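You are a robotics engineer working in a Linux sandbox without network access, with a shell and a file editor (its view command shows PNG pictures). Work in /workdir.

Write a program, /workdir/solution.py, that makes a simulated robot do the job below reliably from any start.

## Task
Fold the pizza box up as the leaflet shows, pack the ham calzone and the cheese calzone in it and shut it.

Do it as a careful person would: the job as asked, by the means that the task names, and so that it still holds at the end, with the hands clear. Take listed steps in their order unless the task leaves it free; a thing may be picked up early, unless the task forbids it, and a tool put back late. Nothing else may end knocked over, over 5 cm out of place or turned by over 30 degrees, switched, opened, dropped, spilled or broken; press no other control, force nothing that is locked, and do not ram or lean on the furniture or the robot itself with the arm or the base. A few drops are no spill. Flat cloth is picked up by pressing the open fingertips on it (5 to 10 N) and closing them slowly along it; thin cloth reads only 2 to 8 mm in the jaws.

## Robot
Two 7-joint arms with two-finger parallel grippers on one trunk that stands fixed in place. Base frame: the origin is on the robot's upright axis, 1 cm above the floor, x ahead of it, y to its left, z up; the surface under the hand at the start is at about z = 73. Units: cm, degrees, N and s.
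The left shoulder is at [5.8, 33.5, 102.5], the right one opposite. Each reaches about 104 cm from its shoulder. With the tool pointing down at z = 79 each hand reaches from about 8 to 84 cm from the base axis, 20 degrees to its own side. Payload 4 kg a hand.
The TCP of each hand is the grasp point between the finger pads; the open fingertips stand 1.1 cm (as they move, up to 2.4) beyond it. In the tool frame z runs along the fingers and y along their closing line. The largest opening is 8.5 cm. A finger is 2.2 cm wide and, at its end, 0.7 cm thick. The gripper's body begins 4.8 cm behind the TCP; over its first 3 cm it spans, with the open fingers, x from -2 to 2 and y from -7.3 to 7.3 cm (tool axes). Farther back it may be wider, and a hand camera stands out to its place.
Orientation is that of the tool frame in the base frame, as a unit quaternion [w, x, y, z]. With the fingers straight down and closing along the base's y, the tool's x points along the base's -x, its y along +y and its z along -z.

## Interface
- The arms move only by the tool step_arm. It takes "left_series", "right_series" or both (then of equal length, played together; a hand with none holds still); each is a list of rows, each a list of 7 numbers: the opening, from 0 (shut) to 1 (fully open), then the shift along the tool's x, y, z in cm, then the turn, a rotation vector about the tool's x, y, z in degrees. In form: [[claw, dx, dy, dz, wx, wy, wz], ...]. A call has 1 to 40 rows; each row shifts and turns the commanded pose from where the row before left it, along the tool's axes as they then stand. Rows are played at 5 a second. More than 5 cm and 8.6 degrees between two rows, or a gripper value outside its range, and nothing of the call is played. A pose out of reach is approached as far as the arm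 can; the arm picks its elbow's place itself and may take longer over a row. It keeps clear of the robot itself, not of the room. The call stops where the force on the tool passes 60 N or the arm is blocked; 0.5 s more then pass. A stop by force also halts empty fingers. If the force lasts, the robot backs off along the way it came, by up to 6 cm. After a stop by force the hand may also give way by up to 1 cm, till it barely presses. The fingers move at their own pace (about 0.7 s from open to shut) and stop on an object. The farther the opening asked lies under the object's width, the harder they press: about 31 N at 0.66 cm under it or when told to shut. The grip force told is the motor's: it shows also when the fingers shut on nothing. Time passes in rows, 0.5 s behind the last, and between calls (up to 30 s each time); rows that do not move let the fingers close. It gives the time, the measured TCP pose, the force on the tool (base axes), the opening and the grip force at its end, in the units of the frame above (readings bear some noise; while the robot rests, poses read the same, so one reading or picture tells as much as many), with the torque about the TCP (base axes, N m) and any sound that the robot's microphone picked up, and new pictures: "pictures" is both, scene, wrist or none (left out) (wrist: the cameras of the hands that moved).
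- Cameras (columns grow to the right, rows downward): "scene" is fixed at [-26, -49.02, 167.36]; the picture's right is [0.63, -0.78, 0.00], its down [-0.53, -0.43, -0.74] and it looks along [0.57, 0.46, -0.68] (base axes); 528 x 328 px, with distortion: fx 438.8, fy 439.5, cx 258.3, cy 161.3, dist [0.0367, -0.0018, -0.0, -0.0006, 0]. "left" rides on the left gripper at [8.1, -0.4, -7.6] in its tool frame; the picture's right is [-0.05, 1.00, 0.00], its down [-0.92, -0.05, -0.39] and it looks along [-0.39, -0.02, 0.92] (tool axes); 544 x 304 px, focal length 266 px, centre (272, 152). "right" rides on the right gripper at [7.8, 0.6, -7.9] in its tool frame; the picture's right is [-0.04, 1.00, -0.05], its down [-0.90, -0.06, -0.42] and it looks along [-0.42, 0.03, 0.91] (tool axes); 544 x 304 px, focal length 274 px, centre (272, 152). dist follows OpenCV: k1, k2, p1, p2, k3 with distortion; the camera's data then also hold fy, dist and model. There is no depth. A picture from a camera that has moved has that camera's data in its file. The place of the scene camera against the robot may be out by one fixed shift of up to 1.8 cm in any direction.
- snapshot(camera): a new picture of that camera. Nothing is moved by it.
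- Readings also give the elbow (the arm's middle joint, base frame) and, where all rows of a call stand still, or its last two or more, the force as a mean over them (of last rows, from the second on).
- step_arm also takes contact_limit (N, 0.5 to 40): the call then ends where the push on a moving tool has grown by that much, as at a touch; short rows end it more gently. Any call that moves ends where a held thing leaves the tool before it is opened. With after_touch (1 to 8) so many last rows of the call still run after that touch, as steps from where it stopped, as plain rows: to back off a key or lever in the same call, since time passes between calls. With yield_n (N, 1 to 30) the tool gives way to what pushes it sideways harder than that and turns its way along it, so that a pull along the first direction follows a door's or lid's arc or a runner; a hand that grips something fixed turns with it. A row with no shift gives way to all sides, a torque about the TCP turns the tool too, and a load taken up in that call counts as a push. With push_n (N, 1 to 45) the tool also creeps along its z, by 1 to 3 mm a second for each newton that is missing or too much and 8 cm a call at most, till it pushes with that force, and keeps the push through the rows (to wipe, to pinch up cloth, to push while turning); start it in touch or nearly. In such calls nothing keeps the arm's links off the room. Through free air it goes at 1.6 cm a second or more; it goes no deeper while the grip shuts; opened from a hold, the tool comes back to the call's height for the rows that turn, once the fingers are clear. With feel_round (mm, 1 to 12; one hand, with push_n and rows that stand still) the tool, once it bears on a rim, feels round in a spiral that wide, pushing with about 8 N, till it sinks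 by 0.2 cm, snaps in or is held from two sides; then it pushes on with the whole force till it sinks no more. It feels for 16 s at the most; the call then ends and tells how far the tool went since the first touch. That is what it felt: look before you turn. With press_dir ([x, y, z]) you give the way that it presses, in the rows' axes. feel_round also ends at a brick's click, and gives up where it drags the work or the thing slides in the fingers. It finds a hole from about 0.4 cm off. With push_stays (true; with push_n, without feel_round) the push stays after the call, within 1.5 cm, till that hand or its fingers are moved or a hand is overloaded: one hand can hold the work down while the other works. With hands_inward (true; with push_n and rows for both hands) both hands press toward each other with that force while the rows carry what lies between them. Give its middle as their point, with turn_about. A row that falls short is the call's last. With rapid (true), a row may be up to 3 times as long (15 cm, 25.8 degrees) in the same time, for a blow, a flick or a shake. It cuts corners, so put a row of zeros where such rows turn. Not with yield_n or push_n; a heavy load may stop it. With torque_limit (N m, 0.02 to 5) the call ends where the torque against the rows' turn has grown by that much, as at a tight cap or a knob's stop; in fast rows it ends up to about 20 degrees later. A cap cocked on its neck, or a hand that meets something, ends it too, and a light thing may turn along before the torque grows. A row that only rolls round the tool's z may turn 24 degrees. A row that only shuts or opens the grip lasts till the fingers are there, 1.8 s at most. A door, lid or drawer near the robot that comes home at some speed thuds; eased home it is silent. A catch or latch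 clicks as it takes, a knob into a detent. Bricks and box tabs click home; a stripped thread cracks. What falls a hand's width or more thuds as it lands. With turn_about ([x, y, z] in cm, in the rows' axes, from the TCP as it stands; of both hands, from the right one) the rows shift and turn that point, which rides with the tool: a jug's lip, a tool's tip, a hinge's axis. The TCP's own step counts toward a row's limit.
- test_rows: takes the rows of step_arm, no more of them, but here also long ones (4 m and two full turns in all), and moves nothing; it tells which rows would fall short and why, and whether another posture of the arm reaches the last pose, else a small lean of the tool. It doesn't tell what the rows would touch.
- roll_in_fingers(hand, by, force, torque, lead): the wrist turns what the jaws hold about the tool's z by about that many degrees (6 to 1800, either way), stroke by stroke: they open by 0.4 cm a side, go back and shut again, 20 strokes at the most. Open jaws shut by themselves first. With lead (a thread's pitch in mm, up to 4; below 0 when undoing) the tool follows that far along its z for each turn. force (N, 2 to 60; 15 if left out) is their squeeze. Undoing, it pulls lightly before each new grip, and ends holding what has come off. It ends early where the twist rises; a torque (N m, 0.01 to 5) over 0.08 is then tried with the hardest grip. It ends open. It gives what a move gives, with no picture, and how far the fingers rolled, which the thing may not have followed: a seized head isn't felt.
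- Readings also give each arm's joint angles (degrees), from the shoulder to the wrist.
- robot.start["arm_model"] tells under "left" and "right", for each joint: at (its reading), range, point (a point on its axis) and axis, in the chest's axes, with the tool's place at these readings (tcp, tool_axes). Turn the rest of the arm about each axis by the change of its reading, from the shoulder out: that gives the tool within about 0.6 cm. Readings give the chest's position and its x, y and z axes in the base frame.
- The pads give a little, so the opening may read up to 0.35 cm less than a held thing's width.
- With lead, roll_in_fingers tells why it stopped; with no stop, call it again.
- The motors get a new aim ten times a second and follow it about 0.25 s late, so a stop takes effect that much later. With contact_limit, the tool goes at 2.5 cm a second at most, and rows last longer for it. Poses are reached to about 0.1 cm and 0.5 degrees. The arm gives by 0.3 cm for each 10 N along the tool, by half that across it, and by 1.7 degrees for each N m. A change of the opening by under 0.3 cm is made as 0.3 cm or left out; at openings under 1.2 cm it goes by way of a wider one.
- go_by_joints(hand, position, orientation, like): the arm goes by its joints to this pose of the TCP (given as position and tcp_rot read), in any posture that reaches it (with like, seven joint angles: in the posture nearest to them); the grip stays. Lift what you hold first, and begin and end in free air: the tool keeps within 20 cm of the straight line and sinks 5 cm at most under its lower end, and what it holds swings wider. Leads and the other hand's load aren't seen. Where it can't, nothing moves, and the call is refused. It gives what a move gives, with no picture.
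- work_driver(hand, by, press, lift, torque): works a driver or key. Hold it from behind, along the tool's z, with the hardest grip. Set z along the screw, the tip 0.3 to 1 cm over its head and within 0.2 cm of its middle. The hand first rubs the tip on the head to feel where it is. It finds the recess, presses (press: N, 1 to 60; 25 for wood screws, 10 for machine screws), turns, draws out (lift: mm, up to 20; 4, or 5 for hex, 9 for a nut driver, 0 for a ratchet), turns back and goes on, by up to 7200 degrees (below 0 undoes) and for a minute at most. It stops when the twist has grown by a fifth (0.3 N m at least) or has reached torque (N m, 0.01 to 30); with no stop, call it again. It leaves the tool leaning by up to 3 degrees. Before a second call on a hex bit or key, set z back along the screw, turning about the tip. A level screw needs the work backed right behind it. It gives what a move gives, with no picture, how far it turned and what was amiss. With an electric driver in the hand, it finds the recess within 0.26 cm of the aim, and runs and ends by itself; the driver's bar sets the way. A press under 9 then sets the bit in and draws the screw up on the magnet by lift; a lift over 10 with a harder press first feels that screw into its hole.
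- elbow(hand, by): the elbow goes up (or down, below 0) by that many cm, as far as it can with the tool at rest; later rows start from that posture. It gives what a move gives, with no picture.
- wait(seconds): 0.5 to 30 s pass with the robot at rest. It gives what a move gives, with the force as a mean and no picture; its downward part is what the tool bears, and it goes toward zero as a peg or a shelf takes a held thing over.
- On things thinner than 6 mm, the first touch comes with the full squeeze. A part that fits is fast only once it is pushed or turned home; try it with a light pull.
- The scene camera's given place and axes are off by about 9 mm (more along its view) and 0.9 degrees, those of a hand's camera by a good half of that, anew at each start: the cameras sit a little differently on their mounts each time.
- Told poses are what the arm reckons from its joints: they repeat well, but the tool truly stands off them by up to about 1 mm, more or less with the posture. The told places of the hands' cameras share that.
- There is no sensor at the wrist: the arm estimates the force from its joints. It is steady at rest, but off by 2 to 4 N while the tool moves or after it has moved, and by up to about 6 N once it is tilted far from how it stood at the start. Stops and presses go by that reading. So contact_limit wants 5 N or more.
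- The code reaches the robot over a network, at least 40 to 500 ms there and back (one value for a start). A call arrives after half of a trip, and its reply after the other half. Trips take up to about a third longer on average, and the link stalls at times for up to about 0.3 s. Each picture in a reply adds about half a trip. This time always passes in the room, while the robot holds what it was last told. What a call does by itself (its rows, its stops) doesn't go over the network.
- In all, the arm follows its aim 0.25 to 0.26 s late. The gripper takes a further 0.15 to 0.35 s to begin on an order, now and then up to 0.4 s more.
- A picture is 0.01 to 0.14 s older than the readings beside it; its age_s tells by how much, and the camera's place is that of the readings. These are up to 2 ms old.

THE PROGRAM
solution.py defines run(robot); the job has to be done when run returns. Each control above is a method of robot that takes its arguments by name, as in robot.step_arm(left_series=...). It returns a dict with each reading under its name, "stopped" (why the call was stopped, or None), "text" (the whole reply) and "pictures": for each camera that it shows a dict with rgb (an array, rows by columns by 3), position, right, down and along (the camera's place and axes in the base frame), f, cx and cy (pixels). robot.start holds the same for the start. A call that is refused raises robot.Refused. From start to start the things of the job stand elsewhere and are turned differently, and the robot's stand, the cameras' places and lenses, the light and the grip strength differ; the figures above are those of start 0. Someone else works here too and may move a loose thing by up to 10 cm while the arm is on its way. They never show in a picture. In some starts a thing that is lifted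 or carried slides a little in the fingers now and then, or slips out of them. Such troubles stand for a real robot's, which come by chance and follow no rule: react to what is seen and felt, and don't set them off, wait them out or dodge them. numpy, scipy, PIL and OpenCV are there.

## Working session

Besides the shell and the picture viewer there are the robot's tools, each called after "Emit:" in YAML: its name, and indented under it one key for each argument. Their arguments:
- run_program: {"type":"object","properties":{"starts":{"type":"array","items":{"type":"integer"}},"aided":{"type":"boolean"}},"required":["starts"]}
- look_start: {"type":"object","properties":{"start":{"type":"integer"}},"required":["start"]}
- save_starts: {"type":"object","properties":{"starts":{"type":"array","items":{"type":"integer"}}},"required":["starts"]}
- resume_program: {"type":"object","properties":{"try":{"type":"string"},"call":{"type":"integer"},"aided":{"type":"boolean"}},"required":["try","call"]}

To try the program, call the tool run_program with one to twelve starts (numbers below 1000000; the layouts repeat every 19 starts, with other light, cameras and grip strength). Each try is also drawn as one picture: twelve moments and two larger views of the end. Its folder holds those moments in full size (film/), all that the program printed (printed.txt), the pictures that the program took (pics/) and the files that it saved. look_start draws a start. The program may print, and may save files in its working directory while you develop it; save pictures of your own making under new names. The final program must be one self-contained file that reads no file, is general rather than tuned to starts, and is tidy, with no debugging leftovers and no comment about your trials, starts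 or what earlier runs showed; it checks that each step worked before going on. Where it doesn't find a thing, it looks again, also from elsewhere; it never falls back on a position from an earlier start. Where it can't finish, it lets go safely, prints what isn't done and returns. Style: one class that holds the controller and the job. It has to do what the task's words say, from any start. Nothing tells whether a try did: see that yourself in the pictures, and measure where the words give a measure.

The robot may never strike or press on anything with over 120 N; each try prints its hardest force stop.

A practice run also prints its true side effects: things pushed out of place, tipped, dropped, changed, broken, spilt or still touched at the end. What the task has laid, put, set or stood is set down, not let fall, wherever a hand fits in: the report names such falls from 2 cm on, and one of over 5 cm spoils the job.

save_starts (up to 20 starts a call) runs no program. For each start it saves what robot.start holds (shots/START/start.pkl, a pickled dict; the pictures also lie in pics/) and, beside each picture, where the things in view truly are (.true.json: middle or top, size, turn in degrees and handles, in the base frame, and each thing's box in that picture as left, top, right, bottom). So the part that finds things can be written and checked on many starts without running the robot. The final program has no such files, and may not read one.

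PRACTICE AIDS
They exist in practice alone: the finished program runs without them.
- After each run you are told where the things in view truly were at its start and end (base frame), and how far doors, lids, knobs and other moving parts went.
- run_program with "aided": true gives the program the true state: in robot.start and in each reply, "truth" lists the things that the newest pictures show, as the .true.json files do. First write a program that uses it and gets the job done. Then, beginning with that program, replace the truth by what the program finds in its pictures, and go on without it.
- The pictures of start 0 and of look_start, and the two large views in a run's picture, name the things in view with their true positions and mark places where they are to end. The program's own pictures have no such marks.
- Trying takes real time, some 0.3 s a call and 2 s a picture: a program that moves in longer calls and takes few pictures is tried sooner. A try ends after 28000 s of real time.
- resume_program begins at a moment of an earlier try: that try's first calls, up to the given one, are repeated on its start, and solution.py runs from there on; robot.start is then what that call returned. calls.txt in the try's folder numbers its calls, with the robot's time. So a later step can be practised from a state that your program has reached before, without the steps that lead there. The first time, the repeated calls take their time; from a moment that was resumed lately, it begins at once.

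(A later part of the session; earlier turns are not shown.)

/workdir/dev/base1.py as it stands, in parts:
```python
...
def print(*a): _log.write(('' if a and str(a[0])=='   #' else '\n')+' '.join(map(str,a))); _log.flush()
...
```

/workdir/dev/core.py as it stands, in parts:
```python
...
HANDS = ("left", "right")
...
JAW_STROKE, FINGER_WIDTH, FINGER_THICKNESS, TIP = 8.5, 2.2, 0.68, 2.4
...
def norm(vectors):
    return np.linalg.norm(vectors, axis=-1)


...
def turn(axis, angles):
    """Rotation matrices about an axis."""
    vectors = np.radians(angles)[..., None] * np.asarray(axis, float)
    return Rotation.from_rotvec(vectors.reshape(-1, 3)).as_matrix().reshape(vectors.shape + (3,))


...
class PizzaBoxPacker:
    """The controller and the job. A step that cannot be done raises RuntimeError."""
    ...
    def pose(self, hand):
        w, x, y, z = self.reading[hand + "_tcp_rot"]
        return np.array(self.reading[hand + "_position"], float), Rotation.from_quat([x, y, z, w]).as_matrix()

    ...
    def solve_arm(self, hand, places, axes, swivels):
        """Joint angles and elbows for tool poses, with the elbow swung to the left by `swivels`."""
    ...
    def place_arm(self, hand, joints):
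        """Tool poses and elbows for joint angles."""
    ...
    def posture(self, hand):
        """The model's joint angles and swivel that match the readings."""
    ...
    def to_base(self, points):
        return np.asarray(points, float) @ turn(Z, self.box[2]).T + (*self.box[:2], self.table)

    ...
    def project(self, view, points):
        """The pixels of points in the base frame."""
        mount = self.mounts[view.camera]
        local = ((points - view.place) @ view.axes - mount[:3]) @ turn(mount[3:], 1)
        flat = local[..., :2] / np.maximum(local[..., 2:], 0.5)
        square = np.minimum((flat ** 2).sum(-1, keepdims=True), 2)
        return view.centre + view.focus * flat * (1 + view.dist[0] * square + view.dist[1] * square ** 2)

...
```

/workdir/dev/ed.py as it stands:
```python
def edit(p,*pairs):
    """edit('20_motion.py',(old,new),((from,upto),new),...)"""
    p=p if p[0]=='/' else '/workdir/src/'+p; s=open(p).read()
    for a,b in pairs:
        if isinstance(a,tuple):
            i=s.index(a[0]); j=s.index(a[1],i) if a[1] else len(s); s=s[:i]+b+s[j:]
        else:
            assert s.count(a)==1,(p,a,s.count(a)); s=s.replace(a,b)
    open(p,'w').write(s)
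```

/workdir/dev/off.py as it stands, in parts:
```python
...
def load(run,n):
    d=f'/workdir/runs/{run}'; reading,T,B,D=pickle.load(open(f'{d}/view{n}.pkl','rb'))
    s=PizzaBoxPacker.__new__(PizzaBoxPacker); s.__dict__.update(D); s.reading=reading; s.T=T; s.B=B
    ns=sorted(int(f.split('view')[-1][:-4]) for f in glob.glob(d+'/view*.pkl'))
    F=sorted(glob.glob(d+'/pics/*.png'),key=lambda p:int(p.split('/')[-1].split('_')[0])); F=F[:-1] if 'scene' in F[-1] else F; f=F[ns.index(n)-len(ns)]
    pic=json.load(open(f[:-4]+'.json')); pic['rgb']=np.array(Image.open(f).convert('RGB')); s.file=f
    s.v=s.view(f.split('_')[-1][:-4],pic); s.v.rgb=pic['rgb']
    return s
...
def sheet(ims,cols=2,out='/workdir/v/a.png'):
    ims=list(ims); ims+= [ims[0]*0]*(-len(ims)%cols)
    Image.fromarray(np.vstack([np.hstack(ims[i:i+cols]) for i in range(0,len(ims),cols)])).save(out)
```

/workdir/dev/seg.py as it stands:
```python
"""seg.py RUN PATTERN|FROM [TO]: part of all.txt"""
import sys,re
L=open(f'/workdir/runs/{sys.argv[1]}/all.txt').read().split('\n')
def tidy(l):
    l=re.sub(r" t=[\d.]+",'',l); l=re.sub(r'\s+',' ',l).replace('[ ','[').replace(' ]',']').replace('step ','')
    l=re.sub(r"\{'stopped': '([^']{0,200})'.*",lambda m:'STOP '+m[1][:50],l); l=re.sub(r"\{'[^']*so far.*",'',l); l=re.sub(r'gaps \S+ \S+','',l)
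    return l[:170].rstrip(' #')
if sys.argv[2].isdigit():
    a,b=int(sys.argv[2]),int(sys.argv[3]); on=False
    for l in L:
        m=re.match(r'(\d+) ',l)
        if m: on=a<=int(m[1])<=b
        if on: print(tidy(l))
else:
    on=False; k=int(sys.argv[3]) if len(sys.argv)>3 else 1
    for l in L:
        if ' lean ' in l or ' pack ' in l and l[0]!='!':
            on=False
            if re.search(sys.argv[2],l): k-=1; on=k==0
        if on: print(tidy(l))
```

View /workdir/v/a.png

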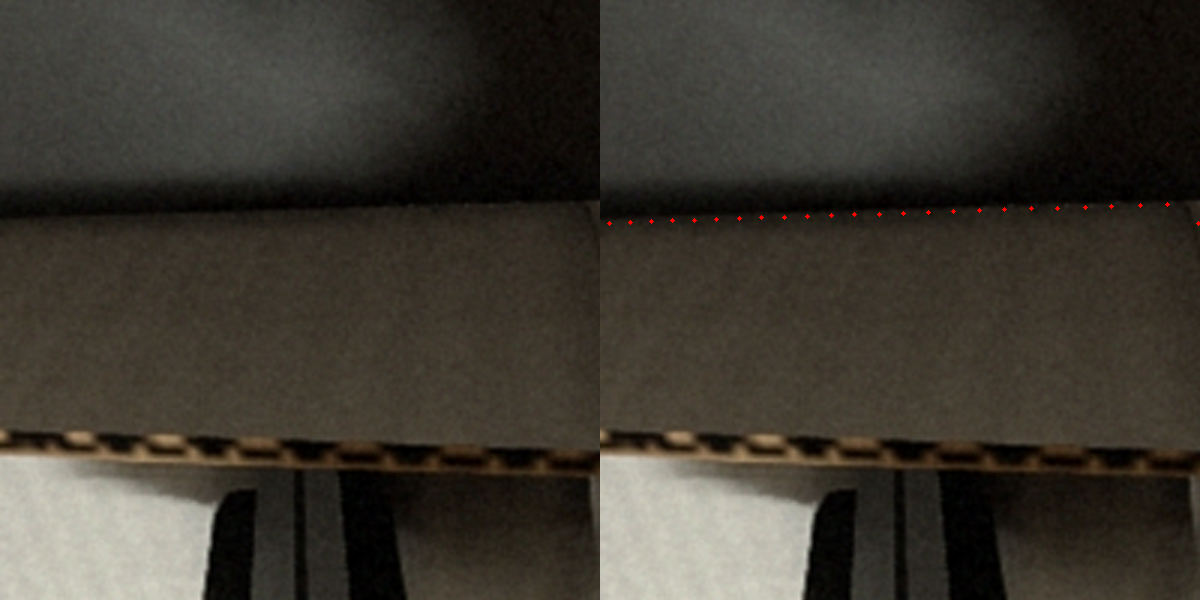

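```bash
cd /workdir/dev && python3 - <<'E'
from ed import edit
edit('/workdir/dev/off.py',(("    ns=sorted(","    pic=json"),'''    eyes={h:s.pose(h)[0]+s.pose(h)[1]@s.cameras[h][0] for h in HANDS}
    F=[f for f in sorted(glob.glob(d+'/pics/*t.png'),key=lambda p:int(p.split('/')[-1].split('_')[0])) if norm(json.load(open(f[:-4]+'.json'))['position']-eyes[f.split('_')[-1][:-4]])<.15]
    ns=sorted(int(f.split('view')[-1][:-4]) for f in glob.glob(d+'/view*.pkl')); A=sorted(glob.glob(d+'/pics/*t.png'),key=lambda p:int(p.split('/')[-1].split('_')[0]))
    f=min(F,key=lambda f:abs(A.index(f)-len(A)-ns.index(n)+len(ns)))
'''))
from off import *
ims=[]
for run,n in (('061_start29',141),('058_start30',221),('058_start23',68),('058_start25',197)):
    s=load(run,n); c=np.int32(s.project(s.v,s.to_base((0,0,0)))); x,y=max(c[0]-140,0),min(max(c[1]-125,0),54)
    ims+=[cv2.resize(s.v.rgb[y:y+250,x:x+280],None,fx=2,fy=2,interpolation=cv2.INTER_CUBIC)]
sheet(ims)
E
```

```text
(no output)
```

View /workdir/v/a.png

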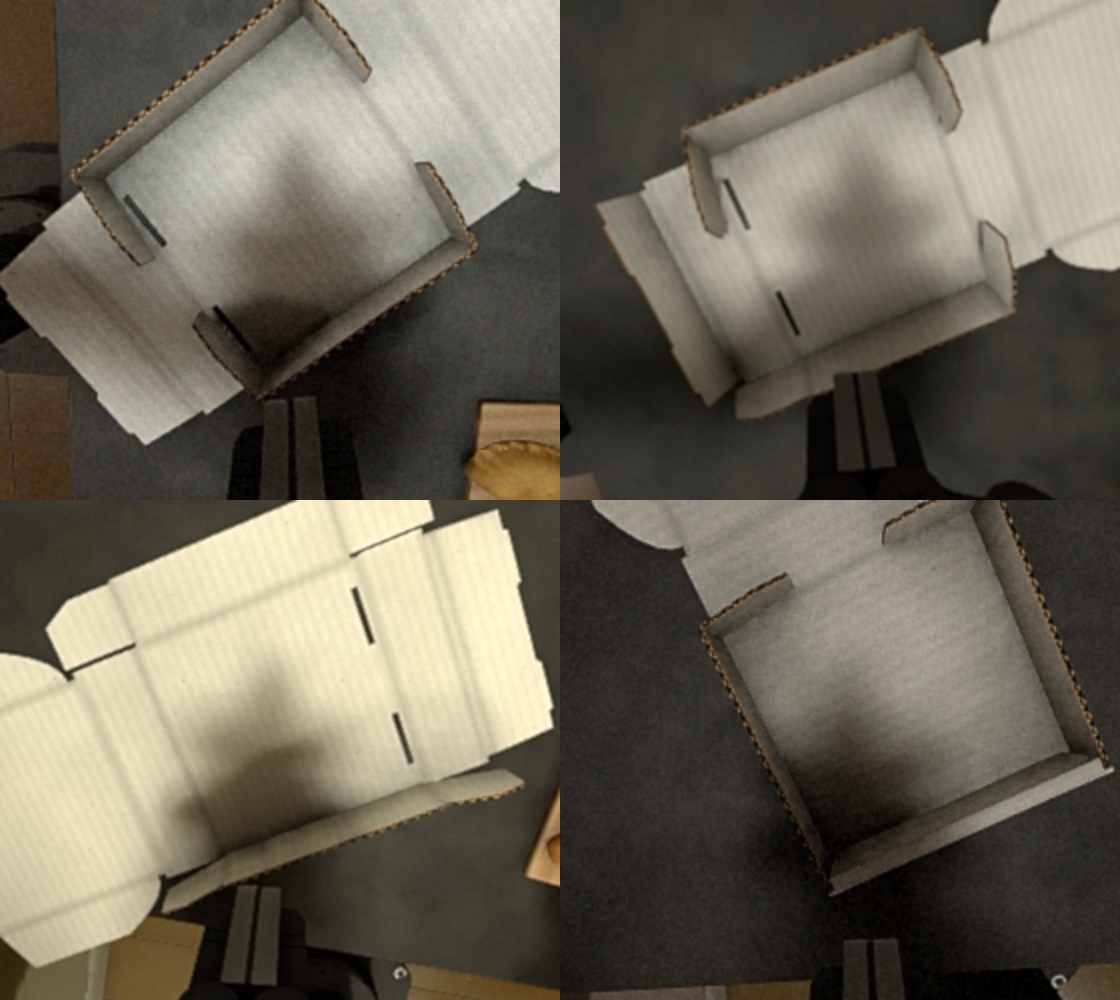

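```bash
cd /workdir && F='grep -vE snap|go_b'; python3 dev/seg.py 058_start32 crease_inner | $F | head -16; echo; python3 dev/seg.py 058_start26 crease_inner | $F | head -16; echo; python3 dev/seg.py 058_start29 flap | $F | head -22; echo; python3 dev/seg.py 058_start23 raise_panel 2 | $F | head -24
```

```text
142 crease_inner_wall l c1.7 lean 0 26
 track 144 0.93 moved[0. -0.1 -0.] err[0. 0.1 -0.1]
145 r[2. 2.4 1.7] F[0 -1 -1]
146 r[1.8 2.5 0.7] F[12 -8 33]
147 r[1.8 2.5 0.7] F[1 -2 37]
 track 150 0.93 moved[-0.2 0.1 0.1] err[0.1 -0.1 -0.3]
151 l[0. -18.7 0.5] F[-1 -1 1]
152 l[-0. -18.2 -0.3] F[1 -18 9]
153 l[0. -17. 1.4] F[0 -2 0]
154 l[-0.1 -15.8 1.3] F[1 -2 1]
155 l[-0. -15.2 1.3] F[0 -2 0]
156 l[0. -14.5 1.3] F[0 -1 1] # piz[57.4 15.2 73.4 -101. 0.]
157 l[-0. -13.8 1.3] F[1 -1 1]
!! 157 the finger finds no hold on the card's edge < perform perform crease_inner_wall bear_on_edge
158 r[1.9 2.5 0.8] F[-1 0 0]
159 l[-0.1 -13.7 8.] F[0 0 0]

133 crease_inner_wall r c1.2 lean 0 14
 track 136 1.02 moved[-0.1 0.1 -0.1] err[-0.1 -0.1 -0.1]
137 l[0.1 2.5 1.3] F[0 2 -2]
138 l[0.1 2.5 0.5] F[-5 -5 39]
139 l[0.1 2.5 0.5] F[0 0 38]
 track 142 0.78 moved[0. -0.2 -0.2] err[0.1 -0.2 -0.3]
143 r[-0.1 -18.8 0.5] F[1 0 2]
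144 r[-0.2 -18.1 -0.3] F[-3 -15 5]
145 r[-0. -17. 1.4] F[-1 -2 -1]
146 r[-0. -15.8 1.3] F[-1 0 2]
147 r[-0. -15.2 1.3] F[0 -1 1]
148 r[-0. -14.5 1.2] F[0 -1 0]
149 r[-0.1 -13.8 1.3] F[-1 -1 1]
!! 149 the finger finds no hold on the card's edge < perform perform crease_inner_wall bear_on_edge
150 l[-0.1 2.6 2.6] F[2 -1 -1]
151 l[-0. 2.6 8.] F[1 1 -2]

254 raise_panel flap l c3.9 lean 14 26
 track 256 0.96 moved[0.2 0.3 -0.7] err[-0.1 0.2 -0.3]
257 r[0.5 15.4 1.6] F[0 0 -1]
258 r[0.4 15.6 0.5] F[4 -13 27] # piz[51.1 11.3 73.7 -67. 0.]
259 r[0.4 15.6 0.6] F[1 -1 4] # STOP stopped in row 5 (right hand): the arm was blocked
260 r[0.3 16.1 0.5] F[4 -12 28] # piz[51.5 11.6 73.7 -67. 0.]
261 r[0.2 16.1 0.5] F[0 0 27]
 track 264 0.96 moved[0.6 0.4 -0.1] err[-0. 0.2 -0.3]
265 l[0.6 31.7 1.1] F[2 -2 -1]
266 l[0.6 31.3 0.2] F[2 0 0]
267 l[0.5 30.6 0.6] F[3 12 -2] # FL=7
268 l[0.3 30.4 0.8] F[3 16 -1] # FL=11 piz[51.3 11.3 73.7 -66. 0.]
269 l[0.3 30.4 0.9] F[3 18 -1] # FL=12
270 l[0.3 29.6 2.6] F[1 9 3] # FL=44
271 l[0.6 31.3 1.5] F[2 -1 -2] # FL=18
272 l[0.6 31.3 0.2] F[1 0 -1]
273 l[0.6 30.3 0.7] F[4 8 -1] # FL=26
274 l[0.6 30. 1.2] F[2 13 3] # FL=36
275 l[0.6 29.8 1.5] F[2 16 7] # FL=42
276 l[0.5 28.5 0.4] F[2 4 0] # FL=72
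!! 276 the finger finds no hold on the card's edge < perform perform raise_panel bear_on_edge
277 r[0.5 15.1 0.6] F[-2 1 1] # FL=68 piz[51.1 11.1 73.7 -66. 0.]

44 raise_panel side-1 r c4.9 lean 14 26
 track 46 0.57 moved[-0.1 0.3 0.3] err[0.1 -0. -0.1]
47 l[4.2 2. 1.7] F[-1 1 0]
48 l[4.3 1.9 0.6] F[-11 10 32]
49 l[4.3 1.9 0.6] F[-1 2 37]
 track 52 0.51 moved[-0. 0.1 0.5] err[0. 0.2 0.7]
53 r[-14. 0.5 1.] F[-1 -1 0]
54 r[-13.6 0.6 0.2] F[-2 -3 0]
55 r[-13. 0.6 0.2] F[-20 -3 8] # piz[69.1 12.6 74.7 26. 0.]
56 r[-12.3 0.6 2.4] F[-19 -4 4] # LS=31
57 r[-13.6 0.6 1.7] F[-1 -1 -1] # LS=10
58 r[-13.6 0.6 0.2] F[-2 -3 2]
59 r[-12.9 0.6 0.2] F[-18 -4 9]
60 r[-10.7 0.6 3.3] F[-7 -1 1] # LS=63
61 r[-13.5 0.6 2.6] F[0 -2 -1] # LS=29
62 r[-5.9 0.5 2.2] F[-11 -4 9] # LS=147 LFE=-28 LBE=-28 piz[69.2 12.8 74.7 26. 0.]
63 r[-10.9 0.5 7.2] F[-1 -2 -1] # LS=80 LFE=-11 LBE=-11
64 l[4.3 1.7 0.7] F[1 0 1]
65 l[4.1 1.7 7.9] F[0 0 -1]
 inspect 68 0.93 err[-0. 0. 0.6] LS=81/80 RS=38/0 RBE=-11/0
```

```bash
cd /workdir/dev && cat > pins.py <<'E'
import re,glob,pickle,sys
from core import *
np.set_printoptions(precision=2,suppress=True,linewidth=200)
s=PizzaBoxPacker.__new__(PizzaBoxPacker); s.shoulder={'left':np.array([6,33,102.5]),'right':np.array([6,-33,102.5])}
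rows=[]
for d in sorted(glob.glob('/workdir/runs/058*')):
    L=open(d+'/all.txt').read().split('\n')
    for i,l in enumerate(L):
        if re.search(r' lean \d+ \d+',l):
            h={'l':'right','r':'left'}[re.search(r' ([lr]) c',l)[1]]; j=i+1
            while j<len(L) and 'track' not in L[j]: j+=1
            k=j+1
            while k<len(L) and ' step ' in L[k]: k+=1
            m=k
            while m<len(L) and ' snap' not in L[m] and '!!' not in L[m]: m+=1
            if k-j<3 or m>=len(L) or '!!' in L[m] or f' {h[0]}[' not in L[j+2]: continue
            rd,T,B,D=pickle.load(open(f'{d}/view{L[m].split()[0]}.pkl','rb'))
            F=np.array(re.search(r'F\[(.*?)\]',L[j+2])[1].split(),float)@turn(Z,-D['box'][2])
            rows.append((d[-2:],L[j+2].split()[0],h,np.array(rd[h+'_joint angles']),F,['blocked' in x for x in L[j+2:k]]))
def jac(h,q):
    f=lambda q:(lambda p,a,e:p+TIP*a[:,2])(*s.place_arm(h,q))
    return np.array([(f(q+e*.1)-f(q))/np.radians(.1) for e in np.eye(7)]).T
J=[jac(r[2],r[3]) for r in rows]; ok=[i for i,r in enumerate(rows) if not r[5][0] and r[4][2]>20]
def C(c,j): return (j*np.r_[[1]*4,[c[0]]*3])@j.T*1e-5
def res(c):
    o=[]
    for i in ok:
        f=np.linalg.solve(C(c,J[i]),Z); f=f[:2]/f[2]; f*=min(1,.5/norm(f)); o+=list(f-rows[i][4][:2]/rows[i][4][2])
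    return np.array(o)
r=least_squares(res,[2.]); print(len(rows),len(ok),r.x,np.std(r.fun),np.std([rows[i][4][:2]/rows[i][4][2] for i in ok]))
c=r.x
out=sorted((norm(C(c,j)@Z*38),abs(j[2]*38/100),r[0],r[1],r[2][0],''.join('.B'[b] for b in r[5])) for r,j in zip(rows,J))
print(np.percentile([o[0] for o in out],[5,25,50,75]))
for o in out[-45:]: print(f'{o[0]:.2f}',np.int32(o[1][1:6]),*o[2:],end=' | ')
print([ (round(o[0],2),o[2:]) for o in out[:-45] if 'B' in o[5]])
E
python3 pins.py; grep -h -m1 -A0 "blocked" /workdir/runs/058_start29/printed.txt /workdir/runs/058_start29/calls.txt | cut -c1-600
```

```text
139 138 [2.36] 0.09297384408195994 0.16989748235392724
[0.83 1.62 2.27 3.23]
2.76 [26  5 11  4  0] 32 167 r .. | 2.77 [26  5 11  4  0] 32 188 r .. | 2.92 [27  5 12  2  2] 24 99 r .. | 2.92 [26  4 13  1  3] 21 21 r .. | 2.96 [27  5 12  2  1] 28 100 r .. | 2.99 [27  5 12  4  0] 24 359 r .. | 3.02 [26  2 13  0  4] 24 22 r .. | 3.03 [27  5 15  2  0] 33 400 r .. | 3.19 [28  1 14  0  3] 23 22 r .B.. | 3.22 [28  0 14  1  3] 21 84 r .B.. | 3.23 [28  1 14  0  3] 23 92 r .B.. | 3.25 [28  1 14  0  3] 23 114 r .B.. | 3.28 [28  3 14  2  2] 30 23 r .B.. | 3.37 [28  4 14  3  2] 25 288 r .B.B.. | 3.38 [29  1 14  0  3] 22 92 r .B.. | 3.39 [28  2 14  1  5] 21 125 r .B.. | 3.39 [28  4 14  3  2] 29 287 r .B.. | 3.40 [29  4 14  3  2] 25 236 r .B... | 3.44 [29  1 14  0  3] 22 77 r .B.. | 3.45 [29  0 14  0  3] 20 97 r .B.. | 3.48 [29  5 14  4  2] 29 206 r .B.. | 3.56 [29  2 15  1  4] 23 73 r .B.. | 3.70 [29  1 15  1  5] 29 258 r .B.. | 3.71 [29  5 14  1  5] 20 130 r .B.. | 3.74 [30  6 15  3  2] 20 166 r .B.. | 3.80 [30  3 15  2  4] 30 95 r .B.. | 3.82 [30  2 15  1  4] 22 22 r .B.. | 3.84 [30  1 15  1  5] 33 96 r .B.. | 3.89 [31  3 15  3  3] 20 112 r .B.B.. | 3.90 [30  5 16  3  3] 30 110 r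 .B.B.. | 3.93 [30  2 16  1  5] 33 111 r .B.B.. | 3.99 [31  0 16  0  5] 33 23 r .B.. | 3.99 [31  1 16  1  5] 33 128 r .B.. | 4.02 [31  2 16  1  5] 33 256 r .B.. | 4.13 [31  1 16  0  5] 30 127 r .B.B.. | 4.20 [32  0 17  0  5] 33 359 r .B.B.. | 4.33 [32  0 17  0  5] 20 22 r .B.B.. | 4.37 [32  5 17  4  4] 20 294 r .B.B.. | 4.39 [33  0 17  0  5] 20 248 r .B.B.. | 4.55 [33  5 17  5  4] 30 147 r .B.B.. | 4.55 [33  5 17  4  4] 20 182 r .B.B.. | 4.73 [34  1 18  3  5] 33 312 r .B.B.. | 4.77 [34  3 18  3  6] 33 282 r .B.B.. | 5.10 [34  1 19  0  8] 30 173 r .B.B.. | 5.22 [35  1 19  0  8] 30 202 r .B.B.. | []
```

```bash
cd /workdir && F='grep -vE snap|go_b|STOP'; python3 dev/seg.py 058_start23 raise_panel 1 | $F | head -18; echo; python3 dev/seg.py 058_start30 raise_front | $F | head -16; echo; python3 dev/seg.py 058_start25 flap | $F | head -20;
```

```text
17 raise_panel side1 l c2.7 lean 28 14
 track 20 1.02 moved[-0. 0. 0.3] err[0. 0.1 0.8]
21 r[-3.8 -0. 1.3] F[-1 -2 -1]
22 r[-3.6 0. 0.3] F[-16 -5 30] # piz[68.9 12.5 74.7 25. 0.]
24 r[-3.2 0.1 0.3] F[-14 -5 28] # piz[69.1 12.7 74.7 25. 0.]
25 r[-3.2 0.1 0.3] F[3 -1 26]
 track 28 1.00 moved[0.6 0. 0.2] err[0.1 -0.3 0.7]
29 l[14. -0.6 1.3] F[-1 0 -2]
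30 l[13.6 -0.6 0.4] F[-1 1 0]
31 l[12.8 -0.4 0.7] F[12 -1 -3] # RS=4
32 l[12.7 -0.3 0.9] F[16 -2 -2] # RS=6
33 l[12.8 -0.3 1.] F[18 -2 -1] # piz[68.9 12.7 74.7 26. 0.]
34 l[10.7 -0.6 2.5] F[-1 0 -1] # RS=-0
35 l[13.4 -0.6 1.9] F[0 0 0]
36 l[13.6 -0.6 0.3] F[-1 0 0]
37 l[12.9 -0.5 0.8] F[12 -1 -1] # RS=4
38 l[12.8 -0.5 0.9] F[18 -3 -2] # RS=6
39 l[10.1 -0.6 3.] F[0 0 0] # RS=-0

197 raise_front l c5.9 lean 28 38
 track 200 0.97 moved[0.1 0.1 0.2] err[0. 0. -0.1]
201 r[2.9 3.9 1.9] F[1 0 0]
202 r[2.7 4.3 1.] F[6 -8 22] # piz[63.2 36.4 73.3 -67. 0.]
204 r[2.3 5. 1.1] F[6 -9 24] # piz[63.7 37. 73.3 -67. 0.]
206 r[2.1 5.6 1.1] F[6 -8 20] # piz[64.1 37.4 73.3 -67. 0.]
207 r[2.1 5.6 1.] F[-2 3 20]
 track 210 0.95 moved[1.3 1.3 0.5] err[0.1 0.1 0.5]
211 l[0.6 -15.2 1.2] F[0 -1 0]
212 l[0.6 -14.5 0.3] F[0 -1 0]
213 l[0.6 -13.9 0.3] F[-4 -17 4] # IW=96
214 l[0.8 -13. 3.] F[-4 -21 -4] pin[0.2 0.5 0.5] # FW=5 WT=13 IW=98 BW=6 piz[64.8 37.4 74.1 -67. 6.]
215 l[0.6 -10.6 3.8] F[-3 -23 -5] pin[0.8 1. 0.8] # RS=68 WT=19 IW=104 BW=8 piz[67.2 37.8 74.4 -71. 8.]
216 l[0.7 -14.2 9.3] F[-1 0 -2] pin[0.7 0.4 0.] # FW=-0 WT=4 IW=68 BW=0 piz[66.6 37.6 73.3 -71. 0.]
217 r[3.5 2.8 1.1] F[2 3 5] # piz[65.4 37.2 73.3 -71. 0.]
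218 r[3.4 2.4 7.3] F[1 0 -1] # piz[65.2 37.1 73.3 -71. 0.]

284 raise_panel flap l c7.1 lean 28 26
 track 286 0.98 moved[0.1 0.1 0.5] err[0.1 0.1 0.3]
287 r[0.8 15.4 1.7] F[-1 -2 -1]
288 r[0.6 15.8 0.7] F[5 -15 29] # piz[43.4 16.3 75.1 -63. 0.]
290 r[0.5 16.2 0.7] F[5 -17 27] # piz[43.6 16.4 75.1 -63. 0.]
292 r[0.4 16.5 0.7] F[4 -12 21]
293 r[0.4 16.5 0.7] F[0 1 19]
 track 296 0.99 moved[0.3 0.3 -0.2] err[0. 0. 0.2]
297 l[0.6 31.8 1.1] F[1 -1 1]
298 l[0.6 31.4 0.3] F[1 0 2]
299 l[0.4 30.5 0.5] F[1 12 1] pin[-0. -0.2 -0.] # FL=3
300 l[0.4 30.4 0.7] F[1 16 1] # FL=5 piz[43.4 16.1 75.1 -62. 0.]
301 l[0.2 30.4 0.7] F[1 18 1] # piz[43.3 15.9 75.1 -62. 0.]
302 l[0.7 28.9 2.1] F[1 -2 1] pin[0. -0. 0.] # FL=0
303 l[0.6 31.3 1.6] F[2 -3 0]
304 l[0.7 31.3 0.3] F[2 -3 1]
305 l[0.5 30.6 0.6] F[1 11 1] # FL=4
306 l[0.3 30.4 0.8] F[2 18 1] # FL=6 piz[43.2 15.7 75.1 -61. 0.]
307 l[0.6 28.3 2.4] F[1 -1 2] # FL=0
308 l[0.6 31.2 2.2] F[2 -1 0]
```

```bash
cd /workdir/dev && cat > lifts.py <<'E'
import re,glob,sys,collections
R=collections.defaultdict(list)
for d in sorted(glob.glob(f'/workdir/runs/{sys.argv[1]}*')):
    L=open(d+'/all.txt').read().split('\n')
    for i,l in enumerate(L):
        m=re.search(r'(?:raise_panel|crease_)\s?(side-?1|wing-?1|flap|front|top) +([lr]) c\S+ lean (\d+)',l)
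        if not m: continue
        k={'side-1':'LS','side1':'RS','wing-1':'LW','wing1':'RW','flap':'FL','front':'FW','top':'WT'}[m[1]]; S=[]
        for x in L[i+1:]:
            if ' lean ' in x or 'inspect' in x: break
            p=re.search(rf'step t=\S+ {m[2]}\[(.*?)\] F\[(.*?)\]',x)
            if p: a=re.search(rf' {k}=(-?\d+)',x); S.append((float(p[1].split()[2]),[int(v) for v in p[2].split()],a and int(a[1])))
        if len(S)<5: continue
        j=next((j for j in range(2,len(S)) if S[j][0]>1.6),len(S)-1)
        R[m[3]].append(f"{d.split('start')[1]}{k}:{S[1][1][2]},{S[j-1][1][2]},n{j-2}>{S[j][2]}")
for k in R: print(k,len(R[k]),' '.join(R[k]))
E
python3 lifts.py 058
```

```text
0 18 20LS:2,3,n4>3 21LS:0,-2,n2>2 22RS:4,1,n3>7 24RS:1,1,n2>3 24FL:2,9,n1>27 24LW:0,1,n2>None 25RS:1,1,n3>4 25LW:1,4,n3>4 26RS:0,0,n2>None 29LS:1,6,n2>31 29RS:-1,2,n3>28 29LW:1,5,n9>47 30LS:1,0,n3>36 32LS:0,2,n2>33 32RS:0,7,n2>3 33LS:1,0,n3>35 33RW:2,0,n3>34 33LW:0,1,n3>32
28 11 20RS:2,7,n3>26 21RS:0,7,n1>None 22LS:1,1,n3>26 22FL:3,8,n2>8 23RS:0,-1,n3>0 25LS:1,2,n1>8 25RW:0,3,n9>30 25FL:2,1,n3>0 29RW:-2,1,n9>42 30RS:1,5,n3>20 33RS:2,5,n2>8
14 10 22RW:4,1,n2>26 22LW:1,-1,n2>None 23LS:0,8,n1>31 24LS:2,11,n2>25 24RW:1,10,n2>27 26LS:1,5,n2>28 28RS:0,-1,n2>None 28LS:0,6,n2>7 29FL:0,-1,n3>44 33FL:1,6,n3>7
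```

```bash
cd /workdir/dev && python3 - <<'E'
from ed import edit
edit('/workdir/dev/lifts.py',(("        j=next(","for k in R"),'''        S=S[next(j for j in range(len(S)) if S[j][0]<2):]
        R[m[3]].append(f"{d.split('start')[1]}{k}({S[1][1][2]},{S[2][1][2]})"+','.join(str(x[2]) for x in S if x[2] is not None))
'''))
E
python3 lifts.py 058
```

```text
0 18 20LS(2,3)3,46,20,143,78 21LS(0,-2)2,57,26,146,80 22RS(4,1)3,7,10,13,61,28,142,78 24RS(1,1)4,7,3,7,10,61,28,142,78 24FL(2,9)27,9,71,34,110,60 24LW(0,0)6,12,14,60,28,160,89 25RS(1,1)4,70,33,145,80 25LW(1,4)4,48,21,161,89 26RS(0,-1)3,5,57,26,145,80 29LS(1,5)31,10,66,30,150,82 29RS(-1,2)28,8,68,32,145,79 29LW(1,3)22,5,47,27,160,89 30LS(1,1)36,13,16,66,31,147,80 32LS(0,2)33,12,14,68,32,146,80 32RS(0,6)3,62,29,147,80 33LS(1,0)35,13,15,65,31,147,80 33RW(2,1)34,13,15,64,30,162,90 33LW(0,1)2,32,11,14,63,30,161,89
28 11 20RS(2,4)26,7,70,33,143,79 21RS(0,7)58,26,146,80 22LS(1,1)26,8,68,32,142,78 22FL(3,7)8,7,69,32,102,55 23RS(0,-3)4,6,0,4,6,0 25LS(1,2)8,63,29,146,80 25RW(0,0)16,3,30,19,153,85 25FL(2,1)3,5,0,4,6,0 29RW(-2,2)16,5,42,21,154,85 30RS(1,3)20,6,60,30,142,78 33RS(2,5)8,6,64,30,144,79
14 10 22RW(4,2)26,8,53,29,160,89 22LW(1,-1)8,14,17,64,30,156,86 23LS(0,8)31,10,63,29,147,80 24LS(2,9)25,7,66,31,146,80 24RW(1,7)27,8,66,31,157,87 26LS(1,3)28,8,66,31,146,80 28RS(0,-2)4,6,11,14,61,28,142,79 28LS(0,4)7,63,30,147,81 29FL(0,-2)7,11,12,44,18,26,36,42,72 33FL(1,3)7,60,28,95,51
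```

```bash
cd /workdir/dev && cat > comp.py <<'E'
exec(open('pins.py').read().split('def C(')[0])
B=[]
for d in sorted(glob.glob('/workdir/runs/058*')):
    L=open(d+'/all.txt').read().split('\n')
    for i,l in enumerate(L):
        m=re.search(r'raise_panel (side-?1|wing-?1|flap) +([lr]) c',l)
        if not m: continue
        h={'l':'left','r':'right'}[m[2]]; out=Y if m[1]=='flap' else X*int(m[1][4:]); S=[]
        for x in L[i+1:]:
            if ' lean ' in x or 'inspect' in x or '!!' in x: break
            if ' snap' in x and len(S)<2: n=x.split()[0]; S=[]
            p=re.search(rf'step t=\S+ {m[2]}\[(.*?)\] F\[(.*?)\]',x)
            if p: S.append((np.array(p[1].split(),float),np.array(p[2].split(),float)))
        if len(S)<4 or S[1][0][2]>.6: continue
        rd,T,_,D=pickle.load(open(f'{d}/view{n}.pkl','rb')); R=turn(Z,D['box'][2]); s.reading=rd
        q,sw=s.posture(h); p,a=s.pose(h); q=s.solve_arm(h,p-Z*8,a,np.array(sw))[0]
        B.append((jac(h,q),R@(S[2][0]-S[1][0]+1.7*out),R@(S[2][1]-S[1][1]),a,R@out))
def C(c,j,a=None): return (j*c[[0,0,0,0,1,1,1]])@j.T*1e-5+c[2]*np.eye(3)/100
def C7(c,j,a=None): return (j*c[[0,1,2,3,4,5,5]])@j.T*1e-5+c[6]*np.eye(3)/100
for CC,n in ((C,3),(C7,7)):
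  def res(c):
    o=[(CC(c,j)@F-dl)*.6 for j,dl,F,a,_ in B]
    for i in ok:
        f=np.linalg.solve(CC(c,J[i]),Z); f=f[:2]/f[2]; f*=min(1,.5/norm(f)); o.append(f-rows[i][4][:2]/rows[i][4][2])
    return np.concatenate(o)
  r=least_squares(res,np.ones(n),loss='soft_l1',f_scale=.1); k=3*len(B); print(len(B),r.x,np.std(r.fun[:k])/.6,np.std(r.fun[k:]))
  print(np.percentile([1/(o@CC(r.x,j)@o) for j,_,_,_,o in B],[0,25,50,75,100]))
E
python3 comp.py
```

```text
39 [ 0.78 -0.15  3.55] 0.12412293500041474 0.04717687957478653
[ 8.88 11.78 13.39 15.13 18.83]
39 [ 0.98  0.7   0.7   0.92 -0.71 -0.15  3.32] 0.11746799170183539 0.04741473921642647
[ 8.46 11.68 13.54 14.97 20.27]
```

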